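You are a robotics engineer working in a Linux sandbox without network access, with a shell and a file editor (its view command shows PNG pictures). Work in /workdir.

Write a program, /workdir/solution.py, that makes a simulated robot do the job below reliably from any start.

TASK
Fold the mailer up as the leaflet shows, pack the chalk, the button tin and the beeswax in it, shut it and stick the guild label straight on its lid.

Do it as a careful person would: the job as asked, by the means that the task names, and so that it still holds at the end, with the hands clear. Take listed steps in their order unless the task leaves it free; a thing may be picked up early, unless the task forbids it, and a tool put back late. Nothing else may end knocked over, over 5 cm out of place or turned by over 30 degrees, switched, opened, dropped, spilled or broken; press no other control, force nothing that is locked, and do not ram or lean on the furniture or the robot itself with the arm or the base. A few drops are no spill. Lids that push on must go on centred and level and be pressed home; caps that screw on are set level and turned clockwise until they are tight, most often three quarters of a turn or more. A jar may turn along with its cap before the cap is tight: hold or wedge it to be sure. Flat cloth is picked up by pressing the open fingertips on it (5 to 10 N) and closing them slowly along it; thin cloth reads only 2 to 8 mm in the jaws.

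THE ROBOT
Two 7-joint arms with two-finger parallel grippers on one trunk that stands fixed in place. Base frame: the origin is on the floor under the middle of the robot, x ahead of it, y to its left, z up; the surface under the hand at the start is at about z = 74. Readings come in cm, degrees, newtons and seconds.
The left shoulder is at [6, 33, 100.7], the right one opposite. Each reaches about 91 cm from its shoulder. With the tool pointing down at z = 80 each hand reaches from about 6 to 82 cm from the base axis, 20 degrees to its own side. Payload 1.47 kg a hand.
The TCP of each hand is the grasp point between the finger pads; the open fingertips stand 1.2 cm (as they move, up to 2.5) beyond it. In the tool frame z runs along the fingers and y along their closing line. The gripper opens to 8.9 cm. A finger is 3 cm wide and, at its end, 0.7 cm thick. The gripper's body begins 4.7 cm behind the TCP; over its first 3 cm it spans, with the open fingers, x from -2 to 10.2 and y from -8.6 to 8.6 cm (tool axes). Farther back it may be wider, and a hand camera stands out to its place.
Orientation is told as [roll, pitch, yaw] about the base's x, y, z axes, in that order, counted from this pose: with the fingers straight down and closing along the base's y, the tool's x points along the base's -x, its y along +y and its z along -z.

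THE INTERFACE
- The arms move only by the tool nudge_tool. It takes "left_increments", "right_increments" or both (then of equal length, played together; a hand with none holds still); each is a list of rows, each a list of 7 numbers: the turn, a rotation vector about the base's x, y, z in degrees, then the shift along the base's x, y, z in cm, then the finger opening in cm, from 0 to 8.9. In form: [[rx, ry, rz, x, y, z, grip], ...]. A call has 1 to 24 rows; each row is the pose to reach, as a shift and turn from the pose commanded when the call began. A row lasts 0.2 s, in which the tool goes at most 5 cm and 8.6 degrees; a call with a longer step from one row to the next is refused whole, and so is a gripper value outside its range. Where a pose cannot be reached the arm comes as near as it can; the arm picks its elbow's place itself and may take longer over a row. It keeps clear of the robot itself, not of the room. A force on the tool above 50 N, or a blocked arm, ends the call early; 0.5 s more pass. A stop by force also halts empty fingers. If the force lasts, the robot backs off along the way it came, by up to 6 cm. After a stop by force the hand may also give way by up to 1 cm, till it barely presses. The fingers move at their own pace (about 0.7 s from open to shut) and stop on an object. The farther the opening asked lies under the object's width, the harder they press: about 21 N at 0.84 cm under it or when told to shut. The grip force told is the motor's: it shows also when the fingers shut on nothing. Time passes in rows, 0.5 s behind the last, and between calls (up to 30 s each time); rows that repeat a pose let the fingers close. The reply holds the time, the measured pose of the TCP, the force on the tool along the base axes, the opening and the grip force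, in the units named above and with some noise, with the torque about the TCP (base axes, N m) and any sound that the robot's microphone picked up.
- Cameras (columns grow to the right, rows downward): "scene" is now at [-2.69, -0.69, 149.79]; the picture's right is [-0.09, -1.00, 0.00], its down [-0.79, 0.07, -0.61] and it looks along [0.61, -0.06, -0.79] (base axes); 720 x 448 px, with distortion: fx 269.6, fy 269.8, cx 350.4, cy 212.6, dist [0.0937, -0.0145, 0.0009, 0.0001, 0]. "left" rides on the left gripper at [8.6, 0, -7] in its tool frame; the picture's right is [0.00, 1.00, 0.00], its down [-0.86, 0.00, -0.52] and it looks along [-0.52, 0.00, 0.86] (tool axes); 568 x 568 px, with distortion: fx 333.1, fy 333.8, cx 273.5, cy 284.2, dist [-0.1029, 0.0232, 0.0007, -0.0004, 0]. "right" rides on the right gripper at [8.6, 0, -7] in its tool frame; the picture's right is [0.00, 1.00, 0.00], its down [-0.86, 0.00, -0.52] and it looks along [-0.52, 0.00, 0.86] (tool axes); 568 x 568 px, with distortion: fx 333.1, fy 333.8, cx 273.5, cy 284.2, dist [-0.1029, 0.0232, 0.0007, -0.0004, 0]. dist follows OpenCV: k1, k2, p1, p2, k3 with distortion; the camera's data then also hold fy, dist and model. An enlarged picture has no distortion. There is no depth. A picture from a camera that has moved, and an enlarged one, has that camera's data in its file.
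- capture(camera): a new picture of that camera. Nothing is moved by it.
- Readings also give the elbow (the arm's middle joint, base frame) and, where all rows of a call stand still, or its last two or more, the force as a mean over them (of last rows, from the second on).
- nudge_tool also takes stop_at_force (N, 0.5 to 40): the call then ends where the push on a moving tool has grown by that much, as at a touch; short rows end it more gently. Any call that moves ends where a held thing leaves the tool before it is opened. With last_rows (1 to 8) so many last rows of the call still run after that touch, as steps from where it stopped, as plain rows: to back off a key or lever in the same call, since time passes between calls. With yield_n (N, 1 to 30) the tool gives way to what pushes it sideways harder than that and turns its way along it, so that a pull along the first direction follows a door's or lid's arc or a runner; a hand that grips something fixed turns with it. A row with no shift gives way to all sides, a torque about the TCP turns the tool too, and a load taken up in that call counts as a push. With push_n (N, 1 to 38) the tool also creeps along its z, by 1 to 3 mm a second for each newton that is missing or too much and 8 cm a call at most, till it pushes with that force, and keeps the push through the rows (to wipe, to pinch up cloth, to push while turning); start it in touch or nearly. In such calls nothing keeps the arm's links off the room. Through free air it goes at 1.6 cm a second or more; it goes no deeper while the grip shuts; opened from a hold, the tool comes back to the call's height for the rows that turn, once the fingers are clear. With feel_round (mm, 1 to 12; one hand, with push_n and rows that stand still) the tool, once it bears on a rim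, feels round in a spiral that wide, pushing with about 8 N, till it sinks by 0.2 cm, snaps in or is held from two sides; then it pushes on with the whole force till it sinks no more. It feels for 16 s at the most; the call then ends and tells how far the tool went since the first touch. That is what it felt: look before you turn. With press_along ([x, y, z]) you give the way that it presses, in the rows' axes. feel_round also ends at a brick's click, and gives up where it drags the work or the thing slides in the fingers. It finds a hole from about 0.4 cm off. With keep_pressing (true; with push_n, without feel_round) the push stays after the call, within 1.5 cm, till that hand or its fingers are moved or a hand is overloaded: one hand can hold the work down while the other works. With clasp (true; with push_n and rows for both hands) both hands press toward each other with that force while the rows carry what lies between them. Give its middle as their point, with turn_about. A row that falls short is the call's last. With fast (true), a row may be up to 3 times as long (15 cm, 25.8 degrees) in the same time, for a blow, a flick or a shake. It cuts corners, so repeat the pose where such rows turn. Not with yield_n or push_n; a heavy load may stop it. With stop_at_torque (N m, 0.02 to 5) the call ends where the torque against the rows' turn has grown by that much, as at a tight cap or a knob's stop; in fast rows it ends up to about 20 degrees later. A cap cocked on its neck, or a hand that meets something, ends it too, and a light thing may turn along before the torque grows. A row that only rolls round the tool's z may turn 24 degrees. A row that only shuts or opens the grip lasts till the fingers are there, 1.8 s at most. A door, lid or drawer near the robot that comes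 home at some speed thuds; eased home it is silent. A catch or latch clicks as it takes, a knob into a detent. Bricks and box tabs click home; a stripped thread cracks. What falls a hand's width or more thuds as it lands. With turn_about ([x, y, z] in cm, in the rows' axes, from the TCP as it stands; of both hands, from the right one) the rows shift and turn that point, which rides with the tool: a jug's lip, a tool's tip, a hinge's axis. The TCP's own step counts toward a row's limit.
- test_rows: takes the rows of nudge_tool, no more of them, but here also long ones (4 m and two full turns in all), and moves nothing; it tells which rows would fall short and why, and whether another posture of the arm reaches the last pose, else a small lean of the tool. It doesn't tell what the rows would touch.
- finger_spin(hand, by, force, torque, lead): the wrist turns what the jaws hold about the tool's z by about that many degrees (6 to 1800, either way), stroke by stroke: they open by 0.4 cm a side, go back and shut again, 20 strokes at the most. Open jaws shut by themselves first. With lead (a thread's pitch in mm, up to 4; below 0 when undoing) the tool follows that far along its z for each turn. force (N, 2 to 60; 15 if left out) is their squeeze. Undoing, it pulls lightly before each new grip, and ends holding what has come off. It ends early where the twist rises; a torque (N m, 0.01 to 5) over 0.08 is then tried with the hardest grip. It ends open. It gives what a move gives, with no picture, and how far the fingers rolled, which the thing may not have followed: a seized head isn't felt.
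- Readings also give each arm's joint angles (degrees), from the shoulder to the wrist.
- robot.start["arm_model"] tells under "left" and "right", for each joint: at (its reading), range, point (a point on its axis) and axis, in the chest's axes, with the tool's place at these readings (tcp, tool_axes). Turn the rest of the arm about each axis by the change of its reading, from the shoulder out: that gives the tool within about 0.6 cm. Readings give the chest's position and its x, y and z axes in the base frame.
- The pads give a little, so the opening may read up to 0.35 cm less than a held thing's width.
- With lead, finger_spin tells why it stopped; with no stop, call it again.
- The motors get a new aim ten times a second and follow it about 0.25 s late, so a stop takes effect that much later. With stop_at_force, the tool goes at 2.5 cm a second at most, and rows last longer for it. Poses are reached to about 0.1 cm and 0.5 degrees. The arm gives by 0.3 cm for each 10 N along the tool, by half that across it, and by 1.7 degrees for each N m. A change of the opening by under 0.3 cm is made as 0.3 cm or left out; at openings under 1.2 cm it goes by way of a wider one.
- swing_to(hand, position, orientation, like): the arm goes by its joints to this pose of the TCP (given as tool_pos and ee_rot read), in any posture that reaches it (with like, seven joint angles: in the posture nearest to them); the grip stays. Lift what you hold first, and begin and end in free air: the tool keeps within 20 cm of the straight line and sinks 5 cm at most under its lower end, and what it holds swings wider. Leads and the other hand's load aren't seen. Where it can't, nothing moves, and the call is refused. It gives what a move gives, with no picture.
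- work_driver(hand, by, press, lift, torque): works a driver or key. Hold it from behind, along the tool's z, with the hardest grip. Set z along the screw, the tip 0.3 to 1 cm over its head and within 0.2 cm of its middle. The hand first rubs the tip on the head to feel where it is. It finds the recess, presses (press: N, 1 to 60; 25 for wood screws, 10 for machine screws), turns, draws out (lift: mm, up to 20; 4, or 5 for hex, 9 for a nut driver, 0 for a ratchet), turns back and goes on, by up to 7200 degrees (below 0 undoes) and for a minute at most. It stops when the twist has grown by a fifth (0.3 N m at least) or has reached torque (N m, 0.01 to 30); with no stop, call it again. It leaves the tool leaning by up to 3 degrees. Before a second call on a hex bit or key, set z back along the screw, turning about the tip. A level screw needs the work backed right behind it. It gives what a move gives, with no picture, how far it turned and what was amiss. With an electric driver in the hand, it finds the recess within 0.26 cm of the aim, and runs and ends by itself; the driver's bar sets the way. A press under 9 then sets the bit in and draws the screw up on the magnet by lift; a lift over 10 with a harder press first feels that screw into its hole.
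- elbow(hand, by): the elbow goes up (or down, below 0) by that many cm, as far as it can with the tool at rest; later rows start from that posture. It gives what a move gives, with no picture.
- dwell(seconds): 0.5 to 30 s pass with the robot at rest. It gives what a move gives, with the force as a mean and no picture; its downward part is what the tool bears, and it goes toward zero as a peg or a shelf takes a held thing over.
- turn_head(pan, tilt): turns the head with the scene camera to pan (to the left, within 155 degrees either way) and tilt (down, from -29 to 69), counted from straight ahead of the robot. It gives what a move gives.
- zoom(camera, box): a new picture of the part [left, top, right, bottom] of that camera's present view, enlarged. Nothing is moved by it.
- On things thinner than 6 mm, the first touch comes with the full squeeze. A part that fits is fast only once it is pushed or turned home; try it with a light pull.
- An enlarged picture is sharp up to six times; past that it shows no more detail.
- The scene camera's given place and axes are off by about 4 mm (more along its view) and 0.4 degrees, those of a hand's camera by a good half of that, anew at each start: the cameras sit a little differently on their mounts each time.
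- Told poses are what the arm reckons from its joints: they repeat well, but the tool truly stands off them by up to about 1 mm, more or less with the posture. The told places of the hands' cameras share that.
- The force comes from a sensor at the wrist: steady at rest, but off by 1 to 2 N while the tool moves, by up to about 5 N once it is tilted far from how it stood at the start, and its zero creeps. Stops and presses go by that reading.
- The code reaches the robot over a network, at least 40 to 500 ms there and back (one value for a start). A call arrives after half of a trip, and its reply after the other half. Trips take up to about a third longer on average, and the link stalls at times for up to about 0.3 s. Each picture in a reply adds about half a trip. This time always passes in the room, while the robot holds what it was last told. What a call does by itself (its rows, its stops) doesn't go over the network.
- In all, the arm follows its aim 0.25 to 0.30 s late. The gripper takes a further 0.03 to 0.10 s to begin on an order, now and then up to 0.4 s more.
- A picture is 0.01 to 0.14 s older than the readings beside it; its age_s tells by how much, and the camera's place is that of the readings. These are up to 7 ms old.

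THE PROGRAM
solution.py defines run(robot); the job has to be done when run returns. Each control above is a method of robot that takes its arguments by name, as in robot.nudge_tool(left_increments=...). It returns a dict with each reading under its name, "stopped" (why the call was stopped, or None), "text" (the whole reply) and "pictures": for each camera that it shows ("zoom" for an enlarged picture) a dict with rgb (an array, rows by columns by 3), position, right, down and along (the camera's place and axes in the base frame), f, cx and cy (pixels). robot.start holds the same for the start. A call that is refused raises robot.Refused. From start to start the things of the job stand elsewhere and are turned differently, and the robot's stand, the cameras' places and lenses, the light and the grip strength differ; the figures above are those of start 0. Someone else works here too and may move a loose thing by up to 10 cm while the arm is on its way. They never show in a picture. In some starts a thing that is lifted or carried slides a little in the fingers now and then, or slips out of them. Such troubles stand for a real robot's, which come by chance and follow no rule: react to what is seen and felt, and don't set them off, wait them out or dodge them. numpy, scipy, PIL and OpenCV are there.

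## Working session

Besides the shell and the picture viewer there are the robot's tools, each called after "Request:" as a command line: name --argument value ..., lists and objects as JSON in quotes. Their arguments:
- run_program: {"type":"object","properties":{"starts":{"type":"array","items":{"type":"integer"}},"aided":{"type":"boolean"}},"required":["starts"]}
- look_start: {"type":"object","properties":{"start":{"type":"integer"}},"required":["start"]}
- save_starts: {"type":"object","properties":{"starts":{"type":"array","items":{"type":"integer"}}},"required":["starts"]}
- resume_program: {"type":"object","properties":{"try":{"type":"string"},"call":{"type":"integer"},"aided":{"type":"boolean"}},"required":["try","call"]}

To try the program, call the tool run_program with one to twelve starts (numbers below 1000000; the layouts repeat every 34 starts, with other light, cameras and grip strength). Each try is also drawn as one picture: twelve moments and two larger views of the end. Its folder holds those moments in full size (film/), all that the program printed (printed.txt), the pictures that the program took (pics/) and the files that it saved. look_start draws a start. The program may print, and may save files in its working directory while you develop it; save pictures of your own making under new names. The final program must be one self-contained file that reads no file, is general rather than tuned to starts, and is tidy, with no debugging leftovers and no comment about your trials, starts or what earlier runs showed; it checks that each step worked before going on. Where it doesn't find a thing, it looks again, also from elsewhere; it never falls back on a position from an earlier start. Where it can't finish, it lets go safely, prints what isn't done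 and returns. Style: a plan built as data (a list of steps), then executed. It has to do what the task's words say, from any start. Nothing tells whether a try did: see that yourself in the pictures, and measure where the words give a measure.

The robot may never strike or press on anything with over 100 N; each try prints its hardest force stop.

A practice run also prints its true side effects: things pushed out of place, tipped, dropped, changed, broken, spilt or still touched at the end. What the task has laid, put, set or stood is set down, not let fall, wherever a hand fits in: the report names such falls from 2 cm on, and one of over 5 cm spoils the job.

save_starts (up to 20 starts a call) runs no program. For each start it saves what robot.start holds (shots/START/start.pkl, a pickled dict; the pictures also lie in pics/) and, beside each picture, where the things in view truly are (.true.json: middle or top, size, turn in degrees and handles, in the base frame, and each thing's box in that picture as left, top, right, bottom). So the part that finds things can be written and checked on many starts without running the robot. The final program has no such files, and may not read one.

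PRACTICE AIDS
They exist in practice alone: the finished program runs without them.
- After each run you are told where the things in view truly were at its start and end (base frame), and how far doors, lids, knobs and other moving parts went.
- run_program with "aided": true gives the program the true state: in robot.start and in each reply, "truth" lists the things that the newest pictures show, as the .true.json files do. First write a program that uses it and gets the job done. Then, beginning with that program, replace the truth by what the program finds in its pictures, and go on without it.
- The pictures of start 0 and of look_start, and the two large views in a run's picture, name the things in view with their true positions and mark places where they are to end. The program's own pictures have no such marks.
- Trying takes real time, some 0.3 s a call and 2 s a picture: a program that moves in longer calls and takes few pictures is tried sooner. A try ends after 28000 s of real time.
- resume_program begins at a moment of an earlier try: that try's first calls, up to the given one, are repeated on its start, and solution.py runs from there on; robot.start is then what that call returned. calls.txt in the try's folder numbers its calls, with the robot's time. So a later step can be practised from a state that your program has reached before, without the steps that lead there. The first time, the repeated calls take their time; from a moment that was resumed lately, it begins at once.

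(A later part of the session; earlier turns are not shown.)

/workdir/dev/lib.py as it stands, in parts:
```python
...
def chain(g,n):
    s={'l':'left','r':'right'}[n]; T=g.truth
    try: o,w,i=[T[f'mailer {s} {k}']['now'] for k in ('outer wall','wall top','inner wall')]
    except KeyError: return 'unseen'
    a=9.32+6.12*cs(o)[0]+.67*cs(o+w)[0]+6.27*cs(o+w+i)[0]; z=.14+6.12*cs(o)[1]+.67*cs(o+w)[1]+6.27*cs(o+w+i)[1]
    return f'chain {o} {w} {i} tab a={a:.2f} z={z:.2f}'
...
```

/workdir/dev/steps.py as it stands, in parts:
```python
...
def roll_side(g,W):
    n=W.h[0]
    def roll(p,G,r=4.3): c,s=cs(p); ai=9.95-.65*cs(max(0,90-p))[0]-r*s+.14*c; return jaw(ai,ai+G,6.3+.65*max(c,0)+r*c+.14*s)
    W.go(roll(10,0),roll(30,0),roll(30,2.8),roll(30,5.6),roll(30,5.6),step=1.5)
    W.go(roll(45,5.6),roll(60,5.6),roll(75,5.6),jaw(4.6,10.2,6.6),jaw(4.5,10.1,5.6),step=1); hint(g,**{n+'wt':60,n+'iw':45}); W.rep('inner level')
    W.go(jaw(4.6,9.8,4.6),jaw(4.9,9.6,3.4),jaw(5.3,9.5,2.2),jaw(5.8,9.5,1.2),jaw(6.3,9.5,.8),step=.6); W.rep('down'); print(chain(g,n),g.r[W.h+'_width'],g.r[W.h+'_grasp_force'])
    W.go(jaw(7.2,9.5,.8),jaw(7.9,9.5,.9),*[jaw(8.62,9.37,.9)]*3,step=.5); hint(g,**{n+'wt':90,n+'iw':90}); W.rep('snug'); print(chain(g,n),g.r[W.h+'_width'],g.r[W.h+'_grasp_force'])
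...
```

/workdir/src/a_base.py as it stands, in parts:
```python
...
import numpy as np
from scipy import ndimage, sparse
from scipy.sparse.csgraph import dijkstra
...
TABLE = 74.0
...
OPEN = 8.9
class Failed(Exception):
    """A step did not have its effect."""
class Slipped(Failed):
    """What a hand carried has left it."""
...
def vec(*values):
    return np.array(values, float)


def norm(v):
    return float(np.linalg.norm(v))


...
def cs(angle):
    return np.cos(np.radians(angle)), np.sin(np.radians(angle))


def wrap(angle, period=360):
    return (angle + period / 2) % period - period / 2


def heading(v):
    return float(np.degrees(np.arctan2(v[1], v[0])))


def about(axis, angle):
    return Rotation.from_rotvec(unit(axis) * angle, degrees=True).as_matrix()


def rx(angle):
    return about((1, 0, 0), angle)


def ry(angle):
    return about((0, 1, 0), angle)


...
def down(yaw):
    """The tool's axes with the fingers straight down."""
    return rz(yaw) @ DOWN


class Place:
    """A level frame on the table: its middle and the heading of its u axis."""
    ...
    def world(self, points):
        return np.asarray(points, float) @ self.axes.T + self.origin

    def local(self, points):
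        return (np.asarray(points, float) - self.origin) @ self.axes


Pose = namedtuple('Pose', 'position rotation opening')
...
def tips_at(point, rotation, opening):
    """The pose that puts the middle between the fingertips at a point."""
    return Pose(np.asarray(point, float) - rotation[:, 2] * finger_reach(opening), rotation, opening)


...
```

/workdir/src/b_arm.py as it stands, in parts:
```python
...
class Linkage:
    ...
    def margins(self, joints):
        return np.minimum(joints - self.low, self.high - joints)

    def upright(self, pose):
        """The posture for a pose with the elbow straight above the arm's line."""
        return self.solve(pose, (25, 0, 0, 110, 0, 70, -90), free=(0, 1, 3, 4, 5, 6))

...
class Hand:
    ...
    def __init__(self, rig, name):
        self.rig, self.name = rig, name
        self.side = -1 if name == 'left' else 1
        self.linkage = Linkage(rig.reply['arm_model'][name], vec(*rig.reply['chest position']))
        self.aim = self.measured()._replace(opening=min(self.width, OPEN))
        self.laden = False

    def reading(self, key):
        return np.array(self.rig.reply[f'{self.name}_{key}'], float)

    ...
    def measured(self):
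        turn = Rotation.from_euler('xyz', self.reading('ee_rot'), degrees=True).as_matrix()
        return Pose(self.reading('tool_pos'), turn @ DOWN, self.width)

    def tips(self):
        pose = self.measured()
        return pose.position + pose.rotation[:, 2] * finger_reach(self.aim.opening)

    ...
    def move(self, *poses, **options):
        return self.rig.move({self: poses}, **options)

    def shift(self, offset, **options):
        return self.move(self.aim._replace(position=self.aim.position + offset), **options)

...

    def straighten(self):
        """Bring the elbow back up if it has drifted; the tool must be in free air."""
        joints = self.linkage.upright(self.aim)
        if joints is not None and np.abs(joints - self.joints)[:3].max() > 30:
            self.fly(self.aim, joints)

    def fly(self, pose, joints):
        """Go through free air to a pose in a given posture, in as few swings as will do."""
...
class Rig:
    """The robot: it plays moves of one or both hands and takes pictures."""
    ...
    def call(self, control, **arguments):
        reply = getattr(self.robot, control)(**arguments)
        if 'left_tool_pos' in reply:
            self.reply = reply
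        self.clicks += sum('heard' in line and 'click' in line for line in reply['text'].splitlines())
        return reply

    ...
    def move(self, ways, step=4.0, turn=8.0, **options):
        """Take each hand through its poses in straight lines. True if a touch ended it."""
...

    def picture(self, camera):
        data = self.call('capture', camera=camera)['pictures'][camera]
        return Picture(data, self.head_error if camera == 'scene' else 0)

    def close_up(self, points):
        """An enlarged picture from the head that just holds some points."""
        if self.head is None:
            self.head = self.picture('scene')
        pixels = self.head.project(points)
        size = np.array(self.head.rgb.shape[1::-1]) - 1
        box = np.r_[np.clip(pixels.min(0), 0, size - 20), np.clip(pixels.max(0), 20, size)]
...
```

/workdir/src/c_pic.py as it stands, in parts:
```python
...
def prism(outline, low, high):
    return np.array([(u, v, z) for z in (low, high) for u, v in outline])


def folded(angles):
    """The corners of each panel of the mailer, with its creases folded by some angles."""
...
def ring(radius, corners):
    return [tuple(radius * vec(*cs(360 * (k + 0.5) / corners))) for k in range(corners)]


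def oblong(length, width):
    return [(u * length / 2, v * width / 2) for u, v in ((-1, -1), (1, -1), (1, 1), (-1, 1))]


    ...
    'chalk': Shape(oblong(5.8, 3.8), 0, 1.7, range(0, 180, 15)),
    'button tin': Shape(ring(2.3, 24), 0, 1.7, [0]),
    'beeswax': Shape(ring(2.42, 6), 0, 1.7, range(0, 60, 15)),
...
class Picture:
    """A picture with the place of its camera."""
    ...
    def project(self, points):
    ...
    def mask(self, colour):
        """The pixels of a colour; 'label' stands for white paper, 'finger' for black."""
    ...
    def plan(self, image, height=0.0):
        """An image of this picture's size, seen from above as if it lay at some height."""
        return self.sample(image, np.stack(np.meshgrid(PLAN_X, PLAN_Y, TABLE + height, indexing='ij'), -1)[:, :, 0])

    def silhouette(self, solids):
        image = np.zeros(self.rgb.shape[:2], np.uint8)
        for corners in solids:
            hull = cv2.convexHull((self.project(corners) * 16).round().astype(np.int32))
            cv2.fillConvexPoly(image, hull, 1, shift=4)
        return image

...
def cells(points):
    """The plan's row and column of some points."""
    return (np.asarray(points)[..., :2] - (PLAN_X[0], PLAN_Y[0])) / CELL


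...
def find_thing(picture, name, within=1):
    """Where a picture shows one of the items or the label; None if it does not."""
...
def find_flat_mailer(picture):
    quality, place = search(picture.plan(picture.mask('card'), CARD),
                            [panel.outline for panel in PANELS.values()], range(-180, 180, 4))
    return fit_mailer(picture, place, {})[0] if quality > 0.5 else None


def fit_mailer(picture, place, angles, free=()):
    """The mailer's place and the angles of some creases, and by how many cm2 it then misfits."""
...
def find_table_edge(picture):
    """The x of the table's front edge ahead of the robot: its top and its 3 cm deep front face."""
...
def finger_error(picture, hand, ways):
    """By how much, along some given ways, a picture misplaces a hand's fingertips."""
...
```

```bash
cd /workdir; python3 - <<'E'
s=open('src/b_arm.py').read()
s=s.replace("""        self.laden = False

    def reading""","""        self.laden = False
        self.camera_error = np.zeros(3)

    def reading""")
s=s.replace("""    def straighten(self):""","""    def travel(self, pose):
        \"\"\"Go through free air to a pose, with the elbow up.\"\"\"
        joints = self.linkage.upright(pose)
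        if joints is None:
            raise Failed(f'the {self.name} arm does not reach its place')
        self.fly(pose, joints)
        if pose.opening != self.aim.opening:
            self.grip(pose.opening)

    def picture(self):
        data = self.rig.call('capture', camera=self.name)['pictures'][self.name]
        return Picture(data, self.measured().rotation @ self.camera_error)

    def straighten(self):""")
s=s.replace("""    def picture(self, camera):
        data = self.call('capture', camera=camera)['pictures'][camera]
        return Picture(data, self.head_error if camera == 'scene' else 0)

    def close_up(self, points):
        \"\"\"An enlarged picture from the head that just holds some points.\"\"\"
        if self.head is None:
            self.head = self.picture('scene')
        pixels = self.head.project(points)
""","""    def close_up(self, points, margin):
        \"\"\"An enlarged picture from the head that holds some points, with a margin round them.\"\"\"
        if self.head is None:
            self.call('turn_head', pan=0, tilt=52)
            self.head = Picture(self.call('capture', camera='scene')['pictures']['scene'])
        pixels = self.head.project([point + (x, y, 0) for point in np.reshape(points, (-1, 3))
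                                    for x, y in oblong(2 * margin, 2 * margin)])
""")
open('src/b_arm.py','w').write(s)
E
cat > src/d_table.py <<'E'
# ---------------------------------------------------------------- the table

# What the hands sweep low down while they fold, in the mailer's frame: at the height of the
# label feeder, and at the height of the items.
FOLDING_ROOM = [(-33, -12), (-40, -3), (-40, 3), (-33, 12), (-16, 29), (16, 29), (33, 12), (40, 3), (40, -3), (33, -12)]
FOLDING_FLOOR = [(-27, -14), (-29, 0), (-25, 12), (-15, 28), (15, 28), (25, 12), (29, 0), (27, -14)]

# A closed finger stands here in the corner between a side flap and an ear.
CORNER = vec(13.9 + 1.6 + 0.2, 5.3 + 0.65 + 0.1, 0)


def covered(outlines):
    """The cells of the plan that lie in some outlines."""
    image = np.zeros((len(PLAN_X), len(PLAN_Y)), np.uint8)
    for outline in outlines:
        cv2.fillPoly(image, [cells(outline)[:, ::-1].round().astype(np.int32)], 1)
    return image > 0


def distances(taken):
    return ndimage.distance_transform_edt(~taken) * CELL


def look_up(plan, points):
    return ndimage.map_coordinates(plan, np.moveaxis(cells(points), -1, 0), order=1, mode='nearest')


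class Job:
    """The robot, and what it knows of the things on the table."""

    def __init__(self, robot):
        self.rig = Rig(robot)
        self.left, self.right = self.rig.left, self.rig.right
        self.edge = None
        self.room = None
        self.bench = None
        self.creases = {}
        self.loose = {}

    @property
    def box(self):
        return self.rig.box

    def hands_aside(self):
        """Both hands go up and out of the head's view."""
        for hand in (self.left, self.right):
            aside = Pose(vec(34, -44 * hand.side, 105), down(-60 * hand.side), hand.aim.opening)
            if norm(hand.aim.position - aside.position) > 1:
                hand.shift((0, 0, max(0, TABLE + 14 - hand.tips()[2])))
                hand.travel(aside)

    def overview(self):
        return self.rig.close_up([vec(x, y, TABLE) for x in (32, 90) for y in (-60, 64)], 2)

    def views(self):
        """Pictures of the table: from the head, then enlarged, then from the hands."""
        yield self.overview()
        for y in (35, 0, -35):
            yield self.rig.close_up(vec(60, y, TABLE), 26)
        for hand, (x, y) in itertools.product((self.left, self.right), ((48, 34), (56, 12))):
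            self.hands_aside()
            hand.travel(Pose(vec(x, -hand.side * y, 108), down(-15 * hand.side), OPEN))
            picture = hand.picture()
            self.hands_aside()
            yield picture

    def find(self, name, first=None):
        """Where the flat mailer, the label or an item is now."""
        on_table = np.outer((PLAN_X > self.edge) & (PLAN_X < self.edge + 48), np.abs(PLAN_Y) < 57)
        for picture in itertools.chain([first] if first else [], self.views()):
            place = find_flat_mailer(picture) if name == 'mailer' else find_thing(picture, name, on_table)
            if place:
                return place
        raise Failed(f'the {name} is not to be found')

    def survey(self):
        """Find the loose things, and how far each spot is from all that must not be pushed."""
        self.hands_aside()
        picture = self.overview()
        self.edge = find_table_edge(picture)
        self.rig.box = self.find('mailer', picture)
        self.loose = {name: self.find(name, picture) for name in ITEMS}
        known = [self.box.world(corners) for corners in folded({})]
        known += [place.world(prism(ring(3.6, 12), 0, 2)) for place in self.loose.values()]
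        bare = picture.mask('wood') | picture.mask('beeswax') | (picture.silhouette(known) > 0)
        taken = (picture.plan(bare) < 0.5) & (PLAN_X > self.edge + 2)[:, None]
        self.room = distances(ndimage.binary_opening(taken, np.ones((5, 5))))

    def look(self, *free, limit=8):
        """Find the mailer anew, with some creases' angles; it must have the shape it was given."""
        picture = self.rig.close_up(self.box.world(np.vstack(folded(self.creases))), 4)
        place, angles, misfit = fit_mailer(picture, self.box, self.creases, free)
        if misfit > limit:
            raise Failed('the mailer has not taken the shape it should have')
        self.rig.box = place
        self.creases.update(angles)


def calibrate(job):
    """Learn how each camera sits by looking at the robot's own fingertips."""
    hands = (job.left, job.right)
    job.hands_aside()
    for hand in hands:
        hand.travel(tips_at((52, -13 * hand.side, TABLE + 14), down(180), 7))
    job.rig.move({hand: [tips_at((52, -13 * hand.side, TABLE + 4), down(180), 7)] for hand in hands})
    picture = job.rig.close_up([hand.tips() for hand in hands], 8)
    errors = [finger_error(picture, hand, np.eye(3)[:2]) for hand in hands]
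    if norm(errors[0] - errors[1]) > 0.8:
        raise Failed('the head does not see the fingertips clearly')
    job.rig.head_error = job.rig.head_error + np.mean(errors, 0)
    for hand in hands:
        picture = hand.picture()
        hand.camera_error = hand.camera_error + finger_error(picture, hand, picture.axes) @ hand.measured().rotation


# ---------------------------------------------------------------- moving the items

# Across which of its widths an item can be taken: the heading of the jaws' line, and that width.
WIDTHS = {'button tin': [(yaw, 4.6) for yaw in range(0, 360, 15)],
          'beeswax': [(yaw, 4.2) for yaw in range(0, 360, 60)],
          'chalk': [(90, 3.8), (270, 3.8), (0, 5.8), (180, 5.8)]}


class Grasp(namedtuple('Grasp', 'yaw width lean offset')):
    """A hold on an item: the jaws close along u of a place, and the tool points toward its v."""

    def pose(self, place, opening, height=0.0, tilt=0.0):
        """The tool with the item at a place, raised by a height and tilted along the jaws' line."""
        item = place.axes @ ry(tilt)
        grip = vec(0, self.offset, max(0.85, 1.6 * cs(self.lean)[1] + 0.3))
        return tips_at(place(0, 0, height) + item @ grip, item @ rx(self.lean) @ down(90), opening)


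def choose_grasp(job, name, widths, leans, offset=0.0):
    """The best hold that the left arm reaches with its fingers clear of other things, or None."""
    item, linkage = job.loose[name], job.left.linkage
    others = [place.origin for other, place in job.loose.items() if other != name]
    found = []
    for (yaw, width), lean in itertools.product(widths, leans):
        grasp, place = Grasp(yaw, width, lean, offset), Place(item.origin, item.yaw + yaw)
        postures = [linkage.upright(grasp.pose(place, 7, height)) for height in (0, 8)]
        if any(joints is None or linkage.margins(joints).min() < 14 for joints in postures):
            continue
        fingers = place.world([(side * (width / 2 + 2), offset + v, 0) for side in (-1, 1) for v in (-1.3, 1.3)])
        gap = min([norm(finger - other) - 3 for finger in fingers for other in others]
                  + [look_up(job.room, fingers).min() - 2])
        if gap > 0:
            cost = (abs(postures[0][6] + 135) / 30 + lean / 20 + width + 4 * max(0, 1.5 - gap)
                    + max(0, 75 - postures[1][3]) / 5)
            found.append((cost, grasp))
    return min(found)[1] if found else None


def pick_up(job, name, choose):
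    """Look at an item from just above it, then take it. Gives the hold and its place."""
    hand = job.left
    for _ in range(4):
        grasp = choose()
        if grasp is None:
            return None
        guess = job.loose[name]
        place = Place(guess.origin, guess.yaw + grasp.yaw)
        wide = min(grasp.width + 2.4, OPEN)
        hand.travel(grasp.pose(place, wide, 12))
        hand.move(grasp.pose(place, wide, 6))
        seen = find_thing(hand.picture(), name, distances(covered([guess.world(prism(ring(1, 6), 0, 0))])) < 12)
        if seen is None:
            job.hands_aside()
            job.loose[name] = job.find(name)
            continue
        symmetry = {'button tin': 1e-6, 'beeswax': 60, 'chalk': 180}[name]
        seen = job.loose[name] = Place(seen.origin, guess.yaw + wrap(seen.yaw - guess.yaw, symmetry))
        if norm(seen.origin - guess.origin) < 1.5 and abs(seen.yaw - guess.yaw) < 20:
            place = Place(seen.origin, seen.yaw + grasp.yaw)
            hand.move(grasp.pose(place, wide, 2.6))
            if not hand.move(grasp.pose(place, wide), step=0.5, stop_at_force=8):
                hand.move(grasp.pose(place, grasp.width + 0.3), *[grasp.pose(place, grasp.width - 0.8)] * 4)
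                if abs(hand.width - grasp.width) < 0.55 and hand.reading('grasp_force') > 5:
                    hand.laden = True
                    return grasp, place
                hand.grip(wide)
        hand.move(grasp.pose(place, wide, 12))
    raise Failed(f'the {name} could not be taken')


def carry(hand, grasp, *stops):
    """Carry an item through (place, height, tilt) stops, turning it the way the wrist can."""
    def unwound(place):
        least = heading(place.origin - hand.linkage.shoulder) - 100
        return (place.yaw - least) % 360 + least

    poses = [grasp.pose(stops[0][0], grasp.width - 0.8, *stops[0][1:])]
    for ends in zip(stops, stops[1:]):
        values = [(*place.origin[:2], unwound(place), height, tilt) for place, height, tilt in ends]
        poses += [grasp.pose(Place(q[:2], q[2]), grasp.width - 0.8, *q[3:]) for q in np.linspace(*values, 4)[1:]]
    hand.move(*poses)


def set_down(hand, grasp, place, height=0.0, tilt=0.0, gap=2.0):
    held = grasp.width - 0.8
    hand.move(grasp.pose(place, held, height + 0.6, tilt), step=1.5)
    if hand.width < grasp.width - 0.6:
        raise Slipped('the item has left the fingers')
    hand.laden = False
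    hand.move(grasp.pose(place, held, height, tilt), step=0.3)
    hand.move(*[grasp.pose(place, grasp.width + gap, height, tilt)] * 3)
    hand.move(grasp.pose(place, grasp.width + gap, height + 2.5, tilt), step=1)


def put_aside(job, name, needed):
    """Move an item to the nearest free spot, well within reach, outside a needed part of the plan."""
    hand, x, y = job.left, PLAN_X[:, None], PLAN_Y[None, :]
    taken = pick_up(job, name, lambda: choose_grasp(job, name, WIDTHS[name], (8, 20, 32)))
    if taken is None:
        raise Failed(f'the {name} is out of reach')
    grasp, place = taken
    cost = (np.hypot(x - place.origin[0], y - place.origin[1]) + 30 * np.maximum(0, 5.5 - distances(needed))
            + 30 * np.maximum(0, 10 - job.room) + 30 * np.maximum(0, np.maximum(job.edge + 5 - x, y - 49))
            + 30 * np.maximum(0, np.hypot(x - hand.linkage.shoulder[0], y - hand.linkage.shoulder[1]) - 64))
    for other in job.loose.keys() - {name}:
        cost += 30 * np.maximum(0, 9 - np.hypot(x - job.loose[other].origin[0], y - job.loose[other].origin[1]))
    row, column = np.unravel_index(np.argmin(cost), cost.shape)
    middle = vec(PLAN_X[row], PLAN_Y[column])
    spot = Place(middle, heading(middle - hand.linkage.shoulder[:2]) - 60)
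    carry(hand, grasp, (place, 2.6, 0), (spot, 2.6, 0))
    set_down(hand, grasp, spot)
    hand.move(grasp.pose(spot, hand.aim.opening, 12))
    job.loose[name] = Place(middle, spot.yaw - grasp.yaw)


def clear_away(job, needed):
    """Put aside the items that lie in a part of the plan; True if there were any."""
    near = {name: look_up(distances(needed), [place.origin])[0] for name, place in job.loose.items()}
    in_the_way = [name for name in sorted(near, key=near.get, reverse=True) if near[name] < 4]
    for name in in_the_way:
        put_aside(job, name, needed)
    return bool(in_the_way)


# ---------------------------------------------------------------- bringing the flat mailer

def choose_bench(job):
    """Where to fold: lid away from the robot, front wall over the table's edge, clear of the feeder."""
    x = np.clip(46, job.edge + 6, job.edge + 8.25)
    benches = [Place((x, y), -90) for y in range(2, 13)]
    sweeps = [covered([bench.world(prism([(u, v) for u, v in FOLDING_ROOM if u > 0], 0, 0))]) for bench in benches]
    return benches[int(np.argmax([min(job.room[sweep].min(), 1.5) for sweep in sweeps]))]


def corner_fingers(place, diagonal):
    """The left and the right finger's points in two opposite corners of the flat mailer."""
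    points = place.world([side * CORNER * (1, diagonal, 1) for side in (-1, 1)])
    return points[np.argsort(-points[:, 1])]


def plan_slide(job):
    """The cheapest way to the bench, as strokes: a diagonal to hold, and the places on the way."""
    xs, ys = job.bench.origin[0] + np.arange(-6, 32, 2), job.bench.origin[1] + np.arange(-30, 21, 2)
    yaws = job.bench.yaw + np.arange(0, 360, 6)
    grid = np.stack(np.meshgrid(xs, ys, TABLE, indexing='ij'), -1)
    rim = np.vstack([np.linspace(a, b, 3) for panel in PANELS.values()
                     for a, b in zip(panel.outline, np.roll(panel.outline, 1, 0))])
    rim = np.c_[rim, np.zeros(len(rim))]

    def over(value):
        return np.maximum(0, value) ** 2

    cost = np.empty((2, len(yaws), len(xs), len(ys)))
    for index, yaw in enumerate(yaws):
        turned = Place((0, 0), yaw)
        lying = (1 + 0.02 * np.linalg.norm(grid[:, :, 0] - job.bench.origin, axis=-1)
                 + 10 * over(2.5 - look_up(job.room, grid + rim @ turned.axes.T).min(-1))
                 + over(job.edge + 7 - grid[:, :, 0, 0] - turned(0, 7.7)[0]))
        for hold, diagonal in enumerate((1, -1)):
            offsets = corner_fingers(turned, diagonal) - turned.origin
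            fingers = grid + offsets
            reach = np.linalg.norm((fingers - [job.left.linkage.shoulder, job.right.linkage.shoulder])[..., :2], axis=-1)
            slant = abs(heading(offsets[0]) - 90)
            cost[hold, index] = lying + 0.05 * over(slant - 58) + 1e4 * (slant > 77) + (
                0.3 * over(reach - 69) + 1e3 * over(reach - 80) + 0.5 * over(job.edge + 2.5 - fingers[..., 0])
                + 5 * over(7 - look_up(job.room, fingers))).sum(-1)

    goal = (0, np.abs(xs - job.bench.origin[0]).argmin(), np.abs(ys - job.bench.origin[1]).argmin())
    to_go = np.full(cost.shape, np.inf)
    to_go[(slice(None), *goal)] = 0
    for _ in range(90):
        onward = ndimage.minimum_filter(to_go, (1, 3, 3, 3), mode=('nearest', 'wrap', 'nearest', 'nearest'))
        to_go = np.minimum(to_go, cost + np.minimum(onward, to_go[::-1] + 20))

    cell = (np.abs(wrap(yaws - job.box.yaw)).argmin(), np.abs(xs - job.box.origin[0]).argmin(),
            np.abs(ys - job.box.origin[1]).argmin())
    hold = int(to_go[(slice(None), *cell)].argmin())
    strokes = [(1 - 2 * hold, [job.box])]
    while cell != goal:
        around = [((cell[0] + a) % len(yaws), cell[1] + b, cell[2] + c)
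                  for a, b, c in itertools.product((0, -1, 1), repeat=3)
                  if 0 <= cell[1] + b < len(xs) and 0 <= cell[2] + c < len(ys)]
        best = min(around[1:], key=lambda other: to_go[hold][other])
        if to_go[1 - hold][cell] + 20 < to_go[hold][best]:
            hold = 1 - hold
            strokes.append((1 - 2 * hold, [strokes[-1][1][-1]]))
        else:
            cell = best
            strokes[-1][1].append(Place((xs[cell[1]], ys[cell[2]]), yaws[cell[0]]))
    if len(strokes[-1][1]) == 1:
        strokes[-1][1].append(job.bench)
    return strokes


def slide_mailer(job, diagonal, places):
    """Stand a closed finger in each of two opposite corners and take the mailer through some places."""
    hands = (job.left, job.right)
    middle_yaw = places[len(places) // 2].yaw

    def poses(place, outward=0.0, height=0.0):
        found = {}
        for hand, point in zip(hands, corner_fingers(place, diagonal)):
            point = point + place.axes @ (np.sign(place.local(point)) * (outward, outward, 0))
            away = (point - hand.linkage.shoulder) * (1, 1, 0)
            half_turns = np.round((-115 * hand.side - middle_yaw) / 180)
            rotation = (about(np.cross(away, (0, 0, 1)), np.clip((norm(away) + height / 2 - 68.5) * 2.2, 0, 30))
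                        @ down(place.yaw + 180 * half_turns))
            lowest = np.abs(rotation[2, :2]) @ (1.6, 0.65)
            found[hand] = tips_at(point + (0, 0, lowest + height - 0.05), rotation, 0)
        return found

    def go(*stops, **options):
        job.rig.move({hand: [stop[hand] for stop in stops] for hand in hands}, **options)

    for hand, pose in poses(places[0], 1.5, 13).items():
        hand.travel(pose)
    go(poses(places[0], 1.5, 3))
    job.look(limit=20)
    if norm(job.box.origin - places[0].origin) > 1 or abs(wrap(job.box.yaw - places[0].yaw)) > 4:
        return
    go(poses(job.box, 1.5, 0.5))
    go(poses(job.box, 1.5), poses(job.box), step=0.5)
    go(*map(poses, places[1:]), step=2, turn=4)
    go(poses(places[-1], 0.8), poses(places[-1], 0.8, 13))
    job.rig.box = places[-1]


def bring_mailer(job):
    """Slide the flat mailer to the bench, after clearing the items out of its way."""
    for _ in range(9):
        job.survey()
        job.bench = choose_bench(job)
        offset = job.bench.local(job.box.origin)
        there = abs(offset[0]) < 1.5 and abs(offset[1]) < 0.7 and abs(wrap(job.box.yaw - job.bench.yaw)) < 4
        strokes = [] if there else plan_slide(job)
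        needed = [job.bench.world(prism(FOLDING_FLOOR, 0, 0))]
        for diagonal, places in strokes:
            needed += [place.world(prism(panel.outline, 0, 0)) for place in places for panel in PANELS.values()]
            needed += [point + prism(ring(4.5, 8), 0, 0) for place in places for point in corner_fingers(place, diagonal)]
        if clear_away(job, covered(needed)):
            continue
        if there:
            return job.look()
        slide_mailer(job, *strokes[0])
    raise Failed('the mailer could not be brought to the front of the table')


E
sed -i '/^from scipy.sparse.csgraph/d; s/^from scipy import ndimage, sparse/from scipy import ndimage/' src/a_base.py
```

```text
(no output)
```

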